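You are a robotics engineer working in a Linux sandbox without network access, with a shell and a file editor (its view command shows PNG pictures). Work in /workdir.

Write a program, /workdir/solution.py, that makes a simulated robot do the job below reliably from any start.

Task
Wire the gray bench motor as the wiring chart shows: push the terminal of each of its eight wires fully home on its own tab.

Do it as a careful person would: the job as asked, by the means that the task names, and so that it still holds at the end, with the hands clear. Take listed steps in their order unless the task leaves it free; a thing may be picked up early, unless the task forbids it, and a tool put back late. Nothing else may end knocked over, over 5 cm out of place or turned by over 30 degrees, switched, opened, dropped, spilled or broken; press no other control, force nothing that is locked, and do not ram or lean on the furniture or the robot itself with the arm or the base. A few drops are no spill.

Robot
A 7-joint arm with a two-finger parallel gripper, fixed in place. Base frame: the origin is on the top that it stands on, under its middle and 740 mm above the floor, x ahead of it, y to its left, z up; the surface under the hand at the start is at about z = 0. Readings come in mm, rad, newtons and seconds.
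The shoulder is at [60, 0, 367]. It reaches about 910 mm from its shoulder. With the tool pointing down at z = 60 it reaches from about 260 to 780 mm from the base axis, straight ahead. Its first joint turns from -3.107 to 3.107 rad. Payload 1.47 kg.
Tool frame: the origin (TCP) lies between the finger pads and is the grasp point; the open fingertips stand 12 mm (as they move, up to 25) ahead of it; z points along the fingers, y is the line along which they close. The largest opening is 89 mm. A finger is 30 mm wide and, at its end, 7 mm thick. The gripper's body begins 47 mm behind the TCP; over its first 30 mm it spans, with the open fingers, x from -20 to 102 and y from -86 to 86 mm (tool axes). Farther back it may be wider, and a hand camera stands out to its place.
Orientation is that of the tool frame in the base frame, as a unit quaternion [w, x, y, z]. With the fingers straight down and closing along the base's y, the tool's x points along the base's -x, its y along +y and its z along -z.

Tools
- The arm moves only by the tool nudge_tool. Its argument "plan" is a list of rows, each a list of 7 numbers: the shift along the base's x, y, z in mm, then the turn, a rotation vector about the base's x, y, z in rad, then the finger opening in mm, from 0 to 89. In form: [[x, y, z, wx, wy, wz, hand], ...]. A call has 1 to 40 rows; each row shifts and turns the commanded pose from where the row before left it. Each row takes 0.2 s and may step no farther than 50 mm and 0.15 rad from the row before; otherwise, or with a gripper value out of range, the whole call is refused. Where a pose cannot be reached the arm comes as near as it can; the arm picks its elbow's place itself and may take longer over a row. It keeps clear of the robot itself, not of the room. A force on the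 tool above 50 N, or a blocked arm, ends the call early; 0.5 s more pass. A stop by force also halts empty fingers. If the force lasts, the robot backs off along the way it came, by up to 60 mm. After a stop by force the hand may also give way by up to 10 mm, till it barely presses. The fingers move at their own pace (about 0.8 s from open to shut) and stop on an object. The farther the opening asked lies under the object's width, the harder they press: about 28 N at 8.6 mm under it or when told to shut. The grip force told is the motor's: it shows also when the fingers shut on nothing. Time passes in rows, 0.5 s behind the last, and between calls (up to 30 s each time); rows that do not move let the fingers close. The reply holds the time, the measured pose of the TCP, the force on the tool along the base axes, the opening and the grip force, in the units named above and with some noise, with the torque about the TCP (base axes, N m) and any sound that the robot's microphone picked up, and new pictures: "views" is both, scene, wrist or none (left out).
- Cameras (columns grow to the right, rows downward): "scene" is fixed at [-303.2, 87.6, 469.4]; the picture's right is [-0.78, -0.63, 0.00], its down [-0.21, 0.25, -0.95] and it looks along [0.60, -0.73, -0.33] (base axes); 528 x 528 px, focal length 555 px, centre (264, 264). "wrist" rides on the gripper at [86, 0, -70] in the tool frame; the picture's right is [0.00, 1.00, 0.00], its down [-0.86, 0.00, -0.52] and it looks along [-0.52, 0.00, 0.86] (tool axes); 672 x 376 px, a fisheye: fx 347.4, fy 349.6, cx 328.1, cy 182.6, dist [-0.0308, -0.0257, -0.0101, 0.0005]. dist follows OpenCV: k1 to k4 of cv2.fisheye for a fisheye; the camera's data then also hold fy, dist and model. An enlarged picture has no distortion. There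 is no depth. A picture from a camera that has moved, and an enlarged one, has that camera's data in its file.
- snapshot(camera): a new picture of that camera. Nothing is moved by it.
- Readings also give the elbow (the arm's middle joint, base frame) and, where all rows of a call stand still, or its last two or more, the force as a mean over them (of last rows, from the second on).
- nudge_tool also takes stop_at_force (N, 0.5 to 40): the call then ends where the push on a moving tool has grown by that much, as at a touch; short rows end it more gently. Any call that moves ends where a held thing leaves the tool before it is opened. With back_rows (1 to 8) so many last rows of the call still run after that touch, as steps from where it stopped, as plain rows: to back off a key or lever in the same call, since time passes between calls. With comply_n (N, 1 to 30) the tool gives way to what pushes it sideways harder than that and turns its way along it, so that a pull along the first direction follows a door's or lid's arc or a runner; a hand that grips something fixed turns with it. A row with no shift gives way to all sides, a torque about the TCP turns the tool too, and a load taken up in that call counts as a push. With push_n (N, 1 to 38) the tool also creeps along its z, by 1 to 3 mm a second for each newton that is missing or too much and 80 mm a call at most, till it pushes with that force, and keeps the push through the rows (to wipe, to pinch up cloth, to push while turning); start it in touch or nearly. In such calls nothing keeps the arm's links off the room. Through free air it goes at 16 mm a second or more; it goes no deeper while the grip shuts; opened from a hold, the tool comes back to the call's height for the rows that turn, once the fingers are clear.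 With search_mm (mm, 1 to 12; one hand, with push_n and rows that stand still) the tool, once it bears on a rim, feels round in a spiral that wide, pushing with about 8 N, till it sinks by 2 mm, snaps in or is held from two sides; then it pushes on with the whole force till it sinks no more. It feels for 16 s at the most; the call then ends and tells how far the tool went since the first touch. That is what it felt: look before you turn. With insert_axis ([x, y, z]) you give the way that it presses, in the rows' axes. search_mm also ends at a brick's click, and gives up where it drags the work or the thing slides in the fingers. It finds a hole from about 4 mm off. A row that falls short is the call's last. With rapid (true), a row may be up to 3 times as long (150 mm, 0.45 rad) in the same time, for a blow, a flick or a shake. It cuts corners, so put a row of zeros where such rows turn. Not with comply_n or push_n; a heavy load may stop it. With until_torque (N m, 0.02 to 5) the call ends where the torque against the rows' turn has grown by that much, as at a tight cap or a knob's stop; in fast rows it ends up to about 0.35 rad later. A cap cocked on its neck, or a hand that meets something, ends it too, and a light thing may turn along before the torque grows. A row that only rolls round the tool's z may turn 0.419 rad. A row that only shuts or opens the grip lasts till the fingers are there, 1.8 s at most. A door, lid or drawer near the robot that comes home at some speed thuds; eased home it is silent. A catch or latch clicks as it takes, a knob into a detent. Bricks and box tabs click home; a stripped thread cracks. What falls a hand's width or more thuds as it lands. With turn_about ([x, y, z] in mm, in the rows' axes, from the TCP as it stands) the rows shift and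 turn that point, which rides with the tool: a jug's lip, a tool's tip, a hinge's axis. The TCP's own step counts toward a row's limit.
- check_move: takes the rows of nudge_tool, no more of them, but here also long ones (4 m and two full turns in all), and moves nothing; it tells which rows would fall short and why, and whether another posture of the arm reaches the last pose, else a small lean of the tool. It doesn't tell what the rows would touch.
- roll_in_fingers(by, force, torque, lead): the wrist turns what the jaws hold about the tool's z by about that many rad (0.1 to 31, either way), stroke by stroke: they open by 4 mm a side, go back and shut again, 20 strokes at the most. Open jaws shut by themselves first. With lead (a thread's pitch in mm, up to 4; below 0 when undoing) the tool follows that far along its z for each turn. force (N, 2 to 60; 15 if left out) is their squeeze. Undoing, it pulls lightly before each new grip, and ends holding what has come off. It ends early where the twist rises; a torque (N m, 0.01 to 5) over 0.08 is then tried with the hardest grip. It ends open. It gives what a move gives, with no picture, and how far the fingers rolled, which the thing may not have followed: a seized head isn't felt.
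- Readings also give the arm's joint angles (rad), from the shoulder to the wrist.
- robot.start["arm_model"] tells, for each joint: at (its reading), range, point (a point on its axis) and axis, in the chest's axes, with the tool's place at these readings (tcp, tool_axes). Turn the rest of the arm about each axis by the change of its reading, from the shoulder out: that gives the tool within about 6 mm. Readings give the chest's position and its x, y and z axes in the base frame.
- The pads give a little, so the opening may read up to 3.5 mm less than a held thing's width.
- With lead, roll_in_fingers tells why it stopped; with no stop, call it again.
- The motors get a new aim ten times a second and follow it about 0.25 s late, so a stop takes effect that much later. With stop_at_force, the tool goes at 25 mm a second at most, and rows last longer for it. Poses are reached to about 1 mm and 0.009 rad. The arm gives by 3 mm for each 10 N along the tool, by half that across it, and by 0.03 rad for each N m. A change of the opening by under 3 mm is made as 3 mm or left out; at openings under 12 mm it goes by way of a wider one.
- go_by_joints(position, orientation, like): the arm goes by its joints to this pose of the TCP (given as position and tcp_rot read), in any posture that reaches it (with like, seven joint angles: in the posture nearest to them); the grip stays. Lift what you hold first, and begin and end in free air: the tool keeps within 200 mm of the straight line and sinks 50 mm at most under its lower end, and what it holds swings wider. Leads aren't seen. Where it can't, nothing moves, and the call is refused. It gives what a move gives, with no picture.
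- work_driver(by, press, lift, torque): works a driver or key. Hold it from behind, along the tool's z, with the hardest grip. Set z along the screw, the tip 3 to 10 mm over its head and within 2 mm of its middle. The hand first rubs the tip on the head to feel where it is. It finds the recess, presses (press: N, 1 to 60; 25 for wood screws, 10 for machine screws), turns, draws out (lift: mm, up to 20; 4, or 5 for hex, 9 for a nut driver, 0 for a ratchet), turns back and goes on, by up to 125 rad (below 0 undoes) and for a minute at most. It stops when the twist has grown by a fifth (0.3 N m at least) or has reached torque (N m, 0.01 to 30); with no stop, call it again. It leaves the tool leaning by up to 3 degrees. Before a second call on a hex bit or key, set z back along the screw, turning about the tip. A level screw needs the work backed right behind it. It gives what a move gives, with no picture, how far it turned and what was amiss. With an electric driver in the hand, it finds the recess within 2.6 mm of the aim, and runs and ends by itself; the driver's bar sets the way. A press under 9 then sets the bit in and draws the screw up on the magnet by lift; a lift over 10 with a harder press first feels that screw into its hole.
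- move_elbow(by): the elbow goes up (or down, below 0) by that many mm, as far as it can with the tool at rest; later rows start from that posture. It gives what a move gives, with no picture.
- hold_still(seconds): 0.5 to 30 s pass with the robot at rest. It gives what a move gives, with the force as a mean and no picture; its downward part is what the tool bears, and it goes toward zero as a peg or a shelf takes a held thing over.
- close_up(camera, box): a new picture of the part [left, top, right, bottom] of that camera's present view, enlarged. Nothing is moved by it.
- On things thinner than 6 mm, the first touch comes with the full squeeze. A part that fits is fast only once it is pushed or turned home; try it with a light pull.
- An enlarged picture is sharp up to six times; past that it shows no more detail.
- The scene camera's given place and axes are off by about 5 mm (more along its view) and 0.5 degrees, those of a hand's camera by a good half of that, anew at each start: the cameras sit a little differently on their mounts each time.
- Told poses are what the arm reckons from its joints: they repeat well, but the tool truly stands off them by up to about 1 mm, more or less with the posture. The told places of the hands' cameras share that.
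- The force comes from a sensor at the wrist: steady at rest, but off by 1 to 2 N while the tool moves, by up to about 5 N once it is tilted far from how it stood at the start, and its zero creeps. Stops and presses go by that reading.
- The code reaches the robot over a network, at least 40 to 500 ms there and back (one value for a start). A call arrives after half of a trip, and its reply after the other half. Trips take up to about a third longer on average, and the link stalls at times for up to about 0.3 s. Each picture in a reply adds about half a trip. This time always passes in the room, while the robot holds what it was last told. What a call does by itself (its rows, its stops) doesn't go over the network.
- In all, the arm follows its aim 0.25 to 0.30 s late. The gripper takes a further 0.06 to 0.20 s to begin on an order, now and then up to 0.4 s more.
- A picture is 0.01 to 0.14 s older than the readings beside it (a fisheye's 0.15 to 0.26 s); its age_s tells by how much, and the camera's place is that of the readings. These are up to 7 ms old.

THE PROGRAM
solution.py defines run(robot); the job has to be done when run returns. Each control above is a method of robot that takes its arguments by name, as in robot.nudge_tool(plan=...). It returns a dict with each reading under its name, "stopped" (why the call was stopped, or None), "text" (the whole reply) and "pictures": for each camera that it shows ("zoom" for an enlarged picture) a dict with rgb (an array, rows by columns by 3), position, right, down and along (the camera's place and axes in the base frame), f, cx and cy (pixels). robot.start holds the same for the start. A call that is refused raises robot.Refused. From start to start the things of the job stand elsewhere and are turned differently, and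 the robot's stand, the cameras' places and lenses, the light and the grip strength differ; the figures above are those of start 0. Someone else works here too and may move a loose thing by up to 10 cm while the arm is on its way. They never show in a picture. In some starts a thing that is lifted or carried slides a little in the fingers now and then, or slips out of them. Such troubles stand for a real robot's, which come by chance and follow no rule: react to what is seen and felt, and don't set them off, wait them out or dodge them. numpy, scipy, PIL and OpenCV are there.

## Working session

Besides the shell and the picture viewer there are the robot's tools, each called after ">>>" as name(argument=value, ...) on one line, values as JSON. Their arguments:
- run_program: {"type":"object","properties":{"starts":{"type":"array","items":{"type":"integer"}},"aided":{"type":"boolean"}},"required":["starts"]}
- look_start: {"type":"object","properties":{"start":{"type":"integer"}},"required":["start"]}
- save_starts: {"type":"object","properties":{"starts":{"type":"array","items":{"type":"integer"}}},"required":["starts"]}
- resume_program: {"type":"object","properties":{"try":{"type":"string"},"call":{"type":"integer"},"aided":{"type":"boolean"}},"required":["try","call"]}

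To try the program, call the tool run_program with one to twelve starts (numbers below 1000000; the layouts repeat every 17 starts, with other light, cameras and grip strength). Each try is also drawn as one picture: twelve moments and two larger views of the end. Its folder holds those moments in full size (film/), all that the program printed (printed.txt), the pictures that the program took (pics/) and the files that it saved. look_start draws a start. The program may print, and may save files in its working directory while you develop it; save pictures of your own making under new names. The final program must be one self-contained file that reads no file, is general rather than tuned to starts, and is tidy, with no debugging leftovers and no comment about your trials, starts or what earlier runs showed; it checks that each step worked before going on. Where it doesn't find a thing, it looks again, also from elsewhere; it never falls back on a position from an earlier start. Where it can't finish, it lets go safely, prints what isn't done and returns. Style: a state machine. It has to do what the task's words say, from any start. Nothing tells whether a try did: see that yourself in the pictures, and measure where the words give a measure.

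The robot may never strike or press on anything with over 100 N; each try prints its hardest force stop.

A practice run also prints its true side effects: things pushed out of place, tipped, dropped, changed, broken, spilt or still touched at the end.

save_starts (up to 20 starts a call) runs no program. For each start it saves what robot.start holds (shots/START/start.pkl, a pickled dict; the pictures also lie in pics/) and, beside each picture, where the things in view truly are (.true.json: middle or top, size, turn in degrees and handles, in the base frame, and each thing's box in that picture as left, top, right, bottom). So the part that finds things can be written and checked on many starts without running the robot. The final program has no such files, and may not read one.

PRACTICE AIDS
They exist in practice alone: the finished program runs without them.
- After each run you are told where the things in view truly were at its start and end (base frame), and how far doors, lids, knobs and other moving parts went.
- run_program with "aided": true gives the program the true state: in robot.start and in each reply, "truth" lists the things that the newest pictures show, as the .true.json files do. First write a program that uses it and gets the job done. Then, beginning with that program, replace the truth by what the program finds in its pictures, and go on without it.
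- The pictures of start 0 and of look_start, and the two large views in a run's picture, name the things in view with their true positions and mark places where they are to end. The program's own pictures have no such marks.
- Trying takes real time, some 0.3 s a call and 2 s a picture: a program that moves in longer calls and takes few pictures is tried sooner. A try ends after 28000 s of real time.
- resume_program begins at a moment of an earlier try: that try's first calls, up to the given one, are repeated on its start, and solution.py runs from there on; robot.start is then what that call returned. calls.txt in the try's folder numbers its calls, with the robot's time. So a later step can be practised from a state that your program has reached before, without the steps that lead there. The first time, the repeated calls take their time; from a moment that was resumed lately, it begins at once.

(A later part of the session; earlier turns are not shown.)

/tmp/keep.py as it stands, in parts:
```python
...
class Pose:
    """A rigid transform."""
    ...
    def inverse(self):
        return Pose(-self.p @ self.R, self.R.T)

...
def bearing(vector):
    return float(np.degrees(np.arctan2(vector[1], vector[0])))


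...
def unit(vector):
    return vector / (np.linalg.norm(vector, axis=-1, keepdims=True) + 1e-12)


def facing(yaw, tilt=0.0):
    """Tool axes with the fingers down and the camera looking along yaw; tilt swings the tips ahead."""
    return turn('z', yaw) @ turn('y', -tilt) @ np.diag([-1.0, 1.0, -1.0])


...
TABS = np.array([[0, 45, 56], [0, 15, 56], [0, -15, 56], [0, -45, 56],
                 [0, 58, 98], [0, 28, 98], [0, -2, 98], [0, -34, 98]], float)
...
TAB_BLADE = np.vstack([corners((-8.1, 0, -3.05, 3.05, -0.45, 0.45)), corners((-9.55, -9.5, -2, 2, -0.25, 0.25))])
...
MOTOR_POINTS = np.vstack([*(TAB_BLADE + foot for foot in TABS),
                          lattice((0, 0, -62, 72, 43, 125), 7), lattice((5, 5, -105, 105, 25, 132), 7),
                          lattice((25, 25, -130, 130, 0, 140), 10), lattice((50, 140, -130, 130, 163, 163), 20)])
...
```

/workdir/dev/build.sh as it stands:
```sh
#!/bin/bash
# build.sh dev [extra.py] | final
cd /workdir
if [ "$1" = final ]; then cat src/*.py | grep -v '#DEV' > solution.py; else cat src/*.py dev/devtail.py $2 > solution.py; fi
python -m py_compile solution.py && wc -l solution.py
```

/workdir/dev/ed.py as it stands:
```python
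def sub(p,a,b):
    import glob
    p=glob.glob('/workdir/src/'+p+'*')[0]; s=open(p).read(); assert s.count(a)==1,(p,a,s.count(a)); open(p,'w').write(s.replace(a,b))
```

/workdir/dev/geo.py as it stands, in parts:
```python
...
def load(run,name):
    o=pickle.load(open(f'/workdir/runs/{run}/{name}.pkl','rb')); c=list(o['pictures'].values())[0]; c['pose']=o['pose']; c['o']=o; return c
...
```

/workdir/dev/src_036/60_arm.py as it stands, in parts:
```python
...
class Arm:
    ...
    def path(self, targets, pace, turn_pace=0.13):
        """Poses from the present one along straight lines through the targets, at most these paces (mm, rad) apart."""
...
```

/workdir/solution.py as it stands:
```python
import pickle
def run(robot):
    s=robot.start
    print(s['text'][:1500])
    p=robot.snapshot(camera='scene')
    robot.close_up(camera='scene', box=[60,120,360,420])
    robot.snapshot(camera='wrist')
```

>>> resume_program(try="runs/037_start6715", call=292)

```text
start 6715: the program ran to its end; ended at 448 s after 3 calls; force stops 1, the hardest at 50 N; side effects: none; picture: runs/039_start6715/film.png
truly, at the start (base frame, mm): white motor wire middle [225.0, -399.0, 12.0]; white spade terminal middle [210.0, -454.0, 3.0], turned 175.0 degrees; black motor wire middle [198.0, -386.0, 9.0]; black spade terminal middle [158.0, -458.0, 3.0], turned -179.0 degrees; green motor wire middle [160.0, -368.0, 8.0]; green spade terminal middle [70.0, -444.0, 3.0], turned 180.0 degrees; red motor wire middle [234.0, -612.0, 17.0]; red spade terminal middle [210.0, -589.0, 3.0], turned 0.0 degrees; orange motor wire middle [209.0, -605.0, 10.0]; orange spade terminal middle [176.0, -545.0, 3.0], turned -1.0 degrees; brown motor wire middle [192.0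, -615.0, 8.0]; brown spade terminal middle [145.0, -538.0, 3.0], turned 6.0 degrees; blue motor wire middle [184.0, -657.0, 7.0]; blue spade terminal middle [123.0, -596.0, 3.0], turned 8.0 degrees; yellow motor wire middle [161.0, -667.0, 6.0]; yellow spade terminal middle [72.0, -587.0, 3.0], turned 7.0 degrees
truly, at the end (base frame, mm): white motor wire middle [230.0, -385.0, 13.0]; white spade terminal middle [194.0, -425.0, 4.0], turned 148.0 degrees; black motor wire middle [209.0, -381.0, 9.0]; black spade terminal middle [161.0, -451.0, 3.0], turned 169.0 degrees; green motor wire middle [171.0, -367.0, 7.0]; green spade terminal middle [70.0, -443.0, 3.0], turned 168.0 degrees; red motor wire middle [218.0, -551.0, 42.0]; red spade terminal middle [246.0, -521.0, 56.0], turned -90.0 degrees; orange motor wire middle [208.0, -578.0, 30.0]; orange spade terminal middle [246.0, -551.0, 56.0], turned -90.0 degrees; brown motor wire middle [198.0, -545.0, 23.0]; brown spade terminal middle [246.0, -491.0, 56.0], turned -90.0 degrees; blue motor wire middle [183.0, -657.0, 7.0]; blue spade terminal middle [123.0, -596.0, 3.0], turned 7.0 degrees; yellow motor wire middle [184.0, -554.0, 16.0]; yellow spade terminal middle [246.0, -461.0, 56.0], turned -90.0 degrees
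time_s: 446.9
position: [201.2, -414.5, 56.3]
tcp_rot: [0.004, -0.476, 0.88, -0.007]
ft_force: [0.0, -0.2, -0.3]
ft_torque: [0.04, -0.01, 0.0]
width: 16.1
grip_force: 0.1
joint angles: [-1.206, 0.473, -0.031, 2.356, 0.08, 0.304, 0.84]
elbow: [123.1, -168.9, 603.9]
joints allow a turn about the tool's z of: [2.967, -4.712]
chest position: [0.1, 0.0, 366.9]
chest axes: [[1.0, 0.0, 0.0], [0.0, 1.0, 0.0], [0.0, 0.0, 1.0]]
stops so far: 1, the hardest at 50 N
stopped in row 10: the force on the tool passed its limit at 50 N (the readings are from after the stop); the commanded pose is now the measured one
```

```bash
cd /workdir; cp /tmp/keep.py solution.py; ls runs/039_start6715/pics | tail -8; python - <<'E'
from PIL import Image
import glob
fs=sorted(glob.glob('/workdir/runs/039_start6715/pics/*.png'))[-2:]
ims=[Image.open(f) for f in fs]
W=sum(i.width for i in ims);H=max(i.height for i in ims)
o=Image.new('RGB',(W,H));x=0
for i in ims:o.paste(i,(x,0));x+=i.width
o.save('/workdir/v/a.png')
E
```

```text
334_scene.json
334_scene.png
335_zoom.json
335_zoom.png
336_wrist.json
336_wrist.png
```

View /workdir/v/a.png

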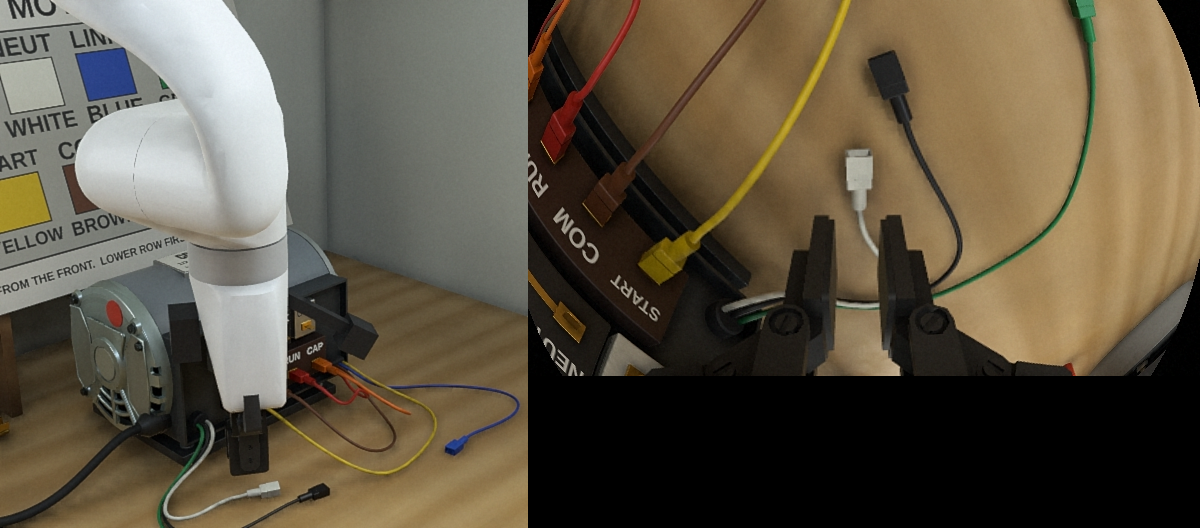

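```bash
cd /workdir; cat > solution.py <<'E'
import numpy as np
def run(robot):
    def show(r): print(r['position'], r.get('mean force', r['ft_force']), r['ft_torque'], r['joint angles'], (r['stopped'] or '')[:50])
    r=robot.nudge_tool(plan=[[0,0,-0.5,0,0,0,17]]*40, stop_at_force=3); show(r)
    r=robot.hold_still(seconds=0.5); show(r)
    for k in range(4):
        r=robot.nudge_tool(plan=[[0,0,-1,0,0,0,17],[0,0,0,0,0,0,17],[0,0,0,0,0,0,17]]); show(r)
        if np.linalg.norm(r['ft_force'])>12: break
    print(r['tcp_rot'])
    robot.close_up(camera='scene', box=[120,250,280,410])
    robot.snapshot(camera='wrist')
E
```

```text
(no output)
```

>>> resume_program(try="runs/037_start6715", call=292)

```text
start 6715: the program ran to its end; ended at 455 s after 8 calls; force stops 1, the hardest at 50 N; side effects: none; picture: runs/040_start6715/film.png
truly, at the start (base frame, mm): white motor wire middle [225.0, -399.0, 12.0]; white spade terminal middle [210.0, -454.0, 3.0], turned 175.0 degrees; black motor wire middle [198.0, -386.0, 9.0]; black spade terminal middle [158.0, -458.0, 3.0], turned -179.0 degrees; green motor wire middle [160.0, -368.0, 8.0]; green spade terminal middle [70.0, -444.0, 3.0], turned 180.0 degrees; red motor wire middle [234.0, -612.0, 17.0]; red spade terminal middle [210.0, -589.0, 3.0], turned 0.0 degrees; orange motor wire middle [209.0, -605.0, 10.0]; orange spade terminal middle [176.0, -545.0, 3.0], turned -1.0 degrees; brown motor wire middle [192.0, -615.0, 8.0]; brown spade terminal middle [145.0, -538.0, 3.0], turned 6.0 degrees; blue motor wire middle [184.0, -657.0, 7.0]; blue spade terminal middle [123.0, -596.0, 3.0], turned 8.0 degrees; yellow motor wire middle [161.0, -667.0, 6.0]; yellow spade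 terminal middle [72.0, -587.0, 3.0], turned 7.0 degrees
truly, at the end (base frame, mm): white motor wire middle [230.0, -385.0, 13.0]; white spade terminal middle [194.0, -425.0, 4.0], turned 148.0 degrees; black motor wire middle [209.0, -381.0, 9.0]; black spade terminal middle [161.0, -451.0, 3.0], turned 169.0 degrees; green motor wire middle [171.0, -367.0, 7.0]; green spade terminal middle [70.0, -443.0, 3.0], turned 168.0 degrees; red motor wire middle [218.0, -551.0, 42.0]; red spade terminal middle [246.0, -521.0, 56.0], turned -90.0 degrees; orange motor wire middle [208.0, -578.0, 30.0]; orange spade terminal middle [246.0, -551.0, 56.0], turned -90.0 degrees; brown motor wire middle [198.0, -545.0, 23.0]; brown spade terminal middle [246.0, -491.0, 56.0], turned -90.0 degrees; blue motor wire middle [183.0, -657.0, 7.0]; blue spade terminal middle [123.0, -596.0, 3.0], turned 7.0 degrees; yellow motor wire middle [184.0, -554.0, 16.0]; yellow spade terminal middle [246.0, -461.0, 56.0], turned -90.0 degrees
[201.1, -414.6, 55.9] [0.0, -0.5, -0.2] [0.09, 0.0, 0.01] [-1.204, 0.473, -0.031, 2.356, 0.08, 0.304, 0.84] stopped in row 3: the force on the tool changed by
[201.0, -414.7, 56.0] [-0.04, -0.31, -0.13] [0.06, -0.02, 0.01] [-1.204, 0.473, -0.031, 2.354, 0.08, 0.304, 0.84] 
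[200.7, -414.7, 55.2] [-0.65, 0.09, 0.81] [0.03, -0.09, 0.0] [-1.208, 0.475, -0.03, 2.356, 0.082, 0.298, 0.836] 
[200.7, -414.1, 54.0] [-0.93, 0.29, 1.44] [0.09, -0.07, 0.01] [-1.21, 0.478, -0.028, 2.356, 0.084, 0.295, 0.836] 
[200.6, -414.7, 53.0] [-0.15, -0.38, -0.3] [0.06, 0.0, 0.0] [-1.204, 0.482, -0.031, 2.353, 0.082, 0.297, 0.84] 
[200.9, -414.7, 51.7] [-0.09, -0.4, -0.49] [0.04, -0.03, 0.01] [-1.204, 0.485, -0.031, 2.353, 0.082, 0.295, 0.838] 
[0.004, -0.475, 0.88, -0.006]
```

```bash
cd /workdir; cat > solution.py <<'E'
import numpy as np
def run(robot):
    def show(r): print(r['position'], r.get('mean force', r['ft_force']), r['ft_torque'], r['width'], (r['stopped'] or '')[:50])
    for k in range(22):
        r=robot.nudge_tool(plan=[[0,0,-1.2,0,0,0,17],[0,0,0,0,0,0,17],[0,0,0,0,0,0,17]]); show(r)
        if np.linalg.norm(r['ft_force'])>14: break
    print(r['tcp_rot'])
    robot.close_up(camera='scene', box=[120,250,280,410])
    robot.close_up(camera='wrist', box=[0,180,300,376])
E
cat > dev/last.py <<'E'
from PIL import Image
import glob,sys
d=sorted(glob.glob('/workdir/runs/*'))[-1]
fs=sorted(glob.glob(d+'/pics/*.png'))[-int(sys.argv[1]):]
ims=[Image.open(f) for f in fs]
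W=sum(i.width for i in ims);H=max(i.height for i in ims)
o=Image.new('RGB',(W,H));x=0
for i in ims:o.paste(i,(x,0));x+=i.width
o.save('/workdir/v/a.png')
E
```

```text
(no output)
```

>>> resume_program(try="runs/037_start6715", call=292)

```text
start 6715: the program ran to its end; ended at 476 s after 24 calls; force stops 1, the hardest at 50 N; side effects: none; picture: runs/041_start6715/film.png
truly, at the start (base frame, mm): white motor wire middle [225.0, -399.0, 12.0]; white spade terminal middle [210.0, -454.0, 3.0], turned 175.0 degrees; black motor wire middle [198.0, -386.0, 9.0]; black spade terminal middle [158.0, -458.0, 3.0], turned -179.0 degrees; green motor wire middle [160.0, -368.0, 8.0]; green spade terminal middle [70.0, -444.0, 3.0], turned 180.0 degrees; red motor wire middle [234.0, -612.0, 17.0]; red spade terminal middle [210.0, -589.0, 3.0], turned 0.0 degrees; orange motor wire middle [209.0, -605.0, 10.0]; orange spade terminal middle [176.0, -545.0, 3.0], turned -1.0 degrees; brown motor wire middle [192.0, -615.0, 8.0]; brown spade terminal middle [145.0, -538.0, 3.0], turned 6.0 degrees; blue motor wire middle [184.0, -657.0, 7.0]; blue spade terminal middle [123.0, -596.0, 3.0], turned 8.0 degrees; yellow motor wire middle [161.0, -667.0, 6.0]; yellow spade terminal middle [72.0, -587.0, 3.0], turned 7.0 degrees
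truly, at the end (base frame, mm): white motor wire middle [230.0, -385.0, 13.0]; white spade terminal middle [194.0, -425.0, 4.0], turned 148.0 degrees; black motor wire middle [209.0, -381.0, 9.0]; black spade terminal middle [161.0, -451.0, 3.0], turned 169.0 degrees; green motor wire middle [171.0, -367.0, 7.0]; green spade terminal middle [70.0, -443.0, 3.0], turned 168.0 degrees; red motor wire middle [218.0, -551.0, 42.0]; red spade terminal middle [246.0, -521.0, 56.0], turned -90.0 degrees; orange motor wire middle [208.0, -578.0, 30.0]; orange spade terminal middle [246.0, -551.0, 56.0], turned -90.0 degrees; brown motor wire middle [198.0, -545.0, 23.0]; brown spade terminal middle [246.0, -491.0, 56.0], turned -90.0 degrees; blue motor wire middle [183.0, -657.0, 7.0]; blue spade terminal middle [123.0, -596.0, 3.0], turned 7.0 degrees; yellow motor wire middle [184.0, -554.0, 16.0]; yellow spade terminal middle [246.0, -461.0, 56.0], turned -90.0 degrees
[201.0, -414.7, 55.6] [-0.46, -0.26, 0.61] [0.08, -0.06, 0.0] 16.1 
[200.9, -414.0, 54.0] [-0.8, 0.27, 1.68] [0.07, 0.03, 0.0] 16.1 
[200.9, -414.4, 52.6] [-0.02, -0.46, -0.33] [0.08, 0.01, 0.01] 16.1 
[200.8, -414.4, 51.8] [-0.04, -0.51, -0.45] [0.06, 0.01, 0.01] 16.1 
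[200.9, -414.4, 50.4] [-0.15, -0.43, -0.42] [0.06, -0.03, 0.0] 16.1 
[200.9, -414.5, 49.3] [-0.28, -0.55, -0.47] [0.08, -0.06, 0.0] 16.1 
[201.0, -414.5, 47.9] [-0.14, -0.39, -0.34] [0.06, -0.02, 0.0] 16.1 
[200.7, -414.6, 47.1] [-0.02, -0.26, -0.32] [0.03, 0.0, 0.01] 16.1 
[201.0, -414.7, 45.6] [-0.05, -0.44, -0.68] [0.07, 0.0, 0.0] 16.1 
[200.7, -414.6, 44.4] [0.16, -0.53, -0.39] [0.07, 0.04, 0.0] 16.1 
[200.7, -414.8, 43.3] [0.02, -0.66, -0.64] [0.12, -0.01, 0.0] 16.1 
[200.8, -414.9, 42.2] [0.01, -0.45, -0.39] [0.07, -0.01, 0.01] 16.1 
[200.9, -414.7, 41.1] [-0.03, -0.72, -0.56] [0.1, 0.0, 0.0] 16.1 
[200.9, -414.7, 39.7] [0.04, -0.68, -0.26] [0.1, 0.0, 0.01] 16.1 
[200.7, -414.8, 38.6] [0.02, -0.59, -0.44] [0.09, 0.0, 0.0] 16.1 
[200.7, -414.7, 37.4] [0.07, -0.49, -0.03] [0.07, 0.01, 0.0] 16.1 
[200.8, -414.6, 36.0] [-0.03, -0.38, -0.18] [0.06, -0.01, 0.0] 16.1 
[200.8, -414.9, 35.3] [0.01, -0.2, -0.34] [0.04, 0.0, 0.01] 16.1 
[200.9, -414.8, 33.7] [-0.1, -0.19, -0.09] [0.02, -0.03, 0.0] 16.1 
[200.7, -414.8, 32.8] [0.08, -0.14, -0.22] [0.03, 0.02, 0.01] 16.1 
[200.7, -414.9, 31.7] [0.06, -0.49, 0.02] [0.1, 0.01, 0.0] 16.1 
[200.5, -414.6, 29.5] [0.15, -0.33, -0.14] [0.05, 0.01, 0.01] 16.1 
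[0.004, -0.476, 0.88, -0.006]
```

```bash
cd /workdir; python dev/last.py 2
```

```text
(no output)
```

View /workdir/v/a.png

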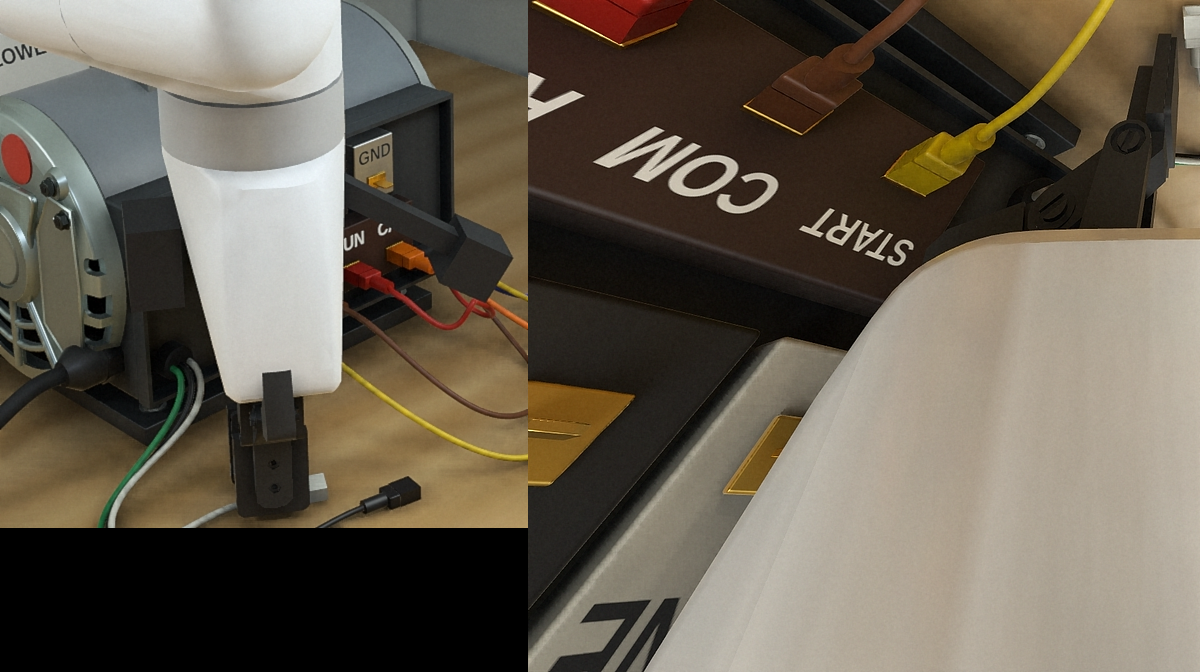

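```bash
cd /workdir; cp /tmp/keep.py solution.py; cat > dev/kn.py <<'E'
import pickle,glob,re,sys
import numpy as np
src=''.join(l for f in sorted(glob.glob('/workdir/src/*.py')) for l in open(f) if '#DEV' not in l); exec(src)
np.set_printoptions(suppress=True,precision=1,linewidth=200)
v=pickle.load(open('/workdir/runs/038_start6715/v040.pkl','rb')); F=Pose(*v['frame']); print(F.p,bearing(F.R[:,0]))
T=F.inverse()@Pose([201.0,-414.6,55.9],Rotation.from_quat(np.roll([0.004,-0.476,0.88,-0.007],-1)).as_matrix())
print(T.p); print(T.inverse()(TAB_BLADE+TABS[4]))
blades=np.vstack([TAB_BLADE+f for f in TABS])
rows=[]
for d in sorted(glob.glob('/workdir/runs/0[23]*')):
    try: L=open(d+'/log.txt').read().split('\n')
    except: continue
    st=None; z=None
    for l in L:
        m=re.search(r'replan.*\], \[(.*), (.*)\]\)',l)
        if m: z=np.array([float(m[1]),float(m[2]),0]); z[2]=-np.sqrt(1-z@z)
        m=re.search(r'== (\w+)',l)
        if m: st=m[1]; first=True; continue
        m=re.match(r'\s+c(\d+) n\d+ w(\d+) \[(.*?)\] yaw(\S+) tilt(\S+) F \[(.*?)\] (\S+)',l)
        if m and st=='pick' and first and z is not None:
            first=False
            p=np.array(m[3].split(),float); x=facing(float(m[4]),float(m[5]))[:,0]
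            y=unit(np.cross(z,x)); T=Pose(p,np.stack([x,y,np.cross(x,y)],1)); half=float(m[7])/2
            for name,P in (('blade',blades),('other',MOTOR_POINTS[len(blades):])):
                q=T.inverse()(P); q=q[(q[:,2]<-43)&(abs(q[:,0])<14)]
                if len(q):
                    e=abs(q[:,1])-0.9*half; k=np.argmin(e+np.maximum(abs(q[:,0])-8,0))
                    rows.append((round(e[k],1),name,d[-13:],m[1],q[k],half))
for r in sorted(rows,key=lambda r:r[0])[:25]: print(*r)
E
python dev/kn.py; grep -B3 BLOCKED runs/02[3-9]*/log.txt runs/03*/log.txt | grep -A3 'part_wires\|approach' | cut -c1-200 | head -40
```

```text
[ 260.7 -505.2   -0.1] 0.2860036955775711
[-59.2  90.9  56. ]
[[  1.8 -63.1 -40.5]
 [  1.8 -63.2 -41.4]
 [ -3.3 -59.8 -40.6]
 [ -3.3 -59.8 -41.5]
 [ -2.7 -69.9 -40.4]
 [ -2.7 -69.9 -41.3]
 [ -7.8 -66.5 -40.5]
 [ -7.8 -66.5 -41.4]
 [  1.7 -61.4 -40.7]
 [  1.7 -61.4 -41.2]
 [ -1.6 -59.1 -40.8]
 [ -1.6 -59.2 -41.3]
 [  1.7 -61.4 -40.7]
 [  1.7 -61.4 -41.2]
 [ -1.7 -59.2 -40.8]
 [ -1.7 -59.2 -41.3]]
47.2 blade s/024_start22 262 [ 13.1 -55.6 -65.9] 9.4
47.7 blade s/028_start56 411 [ 12.3 -56.3 -66.7] 9.6
48.3 blade s/029_start56 423 [ 12.4 -57.  -65.4] 9.6
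49.1 blade /036_start107 276 [ 12.5 -56.9 -65.2] 8.65
49.5 other s/024_start21 151 [-10.2 -56.8 -48.2] 8.2
49.6 other s/026_start45 128 [ -4.4 -56.1 -43.5] 7.2
49.6 blade s/030_start54 579 [ 11.  -58.5 -65.2] 9.95
49.7 blade s/023_start10 97 [ -9.  -55.9 -62.6] 6.95
49.7 blade s/029_start54 498 [ 10.3 -58.3 -66. ] 9.6
49.7 other s/035_start64 114 [ -9.6 -56.2 -45.4] 7.2
49.9 blade s/028_start54 376 [ 10.1 -58.4 -65.8] 9.35
50.0 other /036_start100 125 [  9.7 -56.1 -47.2] 6.8
50.3 other s/024_start30 98 [-10.  -56.4 -45.5] 6.8
50.4 blade s/027_start54 379 [  9.5 -59.2 -65.2] 9.85
50.5 blade s/026_start44 101 [ -7.9 -56.6 -62.2] 6.8
50.5 blade s/035_start54 378 [ 10.2 -58.9 -66. ] 9.35
50.6 other s/027_start64 114 [ -8.9 -57.  -44.8] 7.2
50.6 other s/035_start55 158 [ -9.4 -60.3 -49.6] 10.8
50.7 other s/030_start64 114 [ -9.  -57.1 -45.7] 7.2
50.8 other /036_start109 67 [ -4.7 -58.2 -44.6] 8.2
50.9 other 038_start3407 67 [ -4.1 -59.8 -45.1] 9.95
51.0 other s/029_start64 114 [ -9.4 -57.3 -45.4] 7.05
51.1 other ns/023_start0 99 [ -4.  -58.6 -47.1] 8.4
51.2 other s/028_start55 188 [ -2.5 -59.  -44.3] 8.65
51.2 other s/028_start64 114 [ -9.2 -57.7 -45. ] 7.2
runs/024_start21/log.txt-[171s c124] == part_wires 2
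runs/024_start21/log.txt-   c125 n11 w21 [-53.5 -72.6  57.7] yaw72.0 tilt7.2 F [ 0.1  0.1 -0.4] 20.8 0.1 j0.0,0.1,0.7,0.6  stopped in row 9: the force on the tool changed by as much as was aske
runs/024_start21/log.txt:[175s c125] BLOCKED stopped in row 9: the force on the tool changed by as much as was asked; the commanded pose now lies on the row's line, as far along as the tool got
--
runs/024_start25/log.txt-[590s c340] == part_wires 4
runs/024_start25/log.txt-[590s c340] sweep [-24.   0.   0.]
runs/024_start25/log.txt-   c341 n5 w2 [-86.4  73.   90.8] yaw86.6 tilt0.1 F [ 2.5 -0.1  0.1] 0.5 22.7 j0.3,-0.2,0.5,0.6  stopped in row 3: the force on the tool changed by as much as was aske
runs/024_start25/log.txt:[594s c341] BLOCKED stopped in row 3: the force on the tool changed by as much as was asked; the commanded pose now lies on the row's line, as far along as the tool got
--
runs/024_start25/log.txt-[658s c386] == part_wires 4
runs/024_start25/log.txt-[658s c386] sweep [-12.   0.   0.]
runs/024_start25/log.txt-   c387 n3 w2 [-86.1  73.   92. ] yaw86.8 tilt-0.1 F [ 1.6 -1.1  0.2] 1.2 22.9 j0.2,-0.2,0.5,0.5  stopped in row 3: the force on the tool changed by as much as was aske
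runs/024_start25/log.txt:[663s c387] BLOCKED stopped in row 3: the force on the tool changed by as much as was asked; the commanded pose now lies on the row's line, as far along as the tool got
--
runs/027_start63/log.txt-[375s c254] == part_wires 3
runs/027_start63/log.txt-   c255 n12 w14 [-60.2  21.7  53.7] yaw69.2 tilt-0.1 F [-0.6  0.1  0. ] 14.3 0.0 j0.1,0.0,0.4,0.7  stopped in row 11: the force on the tool changed by as much as was ask
runs/027_start63/log.txt:[380s c255] BLOCKED stopped in row 11: the force on the tool changed by as much as was asked; the commanded pose now lies on the row's line, as far along as the tool got
--
--
runs/028_start55/log.txt-[163s c126] == part_wires 2
runs/028_start55/log.txt-   c127 n14 w16 [-51.8 -76.1  61.8] yaw76.0 tilt7.2 F [-0.5  0.4 -0.3] 15.7 0.1 j-0.1,0.2,0.8,0.5  stopped in row 11: the force on the tool changed by as much as was ask
runs/028_start55/log.txt:[167s c127] BLOCKED stopped in row 11: the force on the tool changed by as much as was asked; the commanded pose now lies on the row's line, as far along as the tool got
--
--
runs/028_start58/log.txt-[110s c79] == part_wires 2
runs/028_start58/log.txt-   c80 n12 w17 [-53.3 -80.2  85.7] yaw88.6 tilt0.1 F [-1.   0.5  0.6] 16.5 0.1 j0.1,-0.1,0.8,0.5  stopped in row 3: the force on the tool changed by as much as was aske
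runs/028_start58/log.txt:[113s c80] BLOCKED stopped in row 3: the force on the tool changed by as much as was asked; the commanded pose now lies on the row's line, as far along as the tool got
--
--
runs/029_start54/log.txt-[1341s c837] == part_wires 7
runs/029_start54/log.txt-   c838 n12 w17 [-52.8 -38.8  66.6] yaw12.7 tilt11.8 F [-1.8 -0.   2.3] 16.3 0.0 j-0.1,0.5,0.7,1.4  stopped in row 9: the force on the tool changed by as much as was aske
runs/029_start54/log.txt:[1347s c838] BLOCKED stopped in row 9: the force on the tool changed by as much as was asked; the commanded pose now lies on the row's line, as far along as the tool got
--
```

```bash
cd /workdir; python - <<'E'
import sys; sys.path.insert(0,'dev')
from ed import sub
sub('10', "(8, half + 27, 46 + 0.9 * half, -70, tip - 57)]", "(8, half + 27, min(52 + 0.9 * half, 87), -70, tip - 57)]")
E
dev/build.sh dev; python -c "print([(s,s%17) for s in range(200,217)])"
```

```text
1751 solution.py
[(200, 13), (201, 14), (202, 15), (203, 16), (204, 0), (205, 1), (206, 2), (207, 3), (208, 4), (209, 5), (210, 6), (211, 7), (212, 8), (213, 9), (214, 10), (215, 11), (216, 12)]
```

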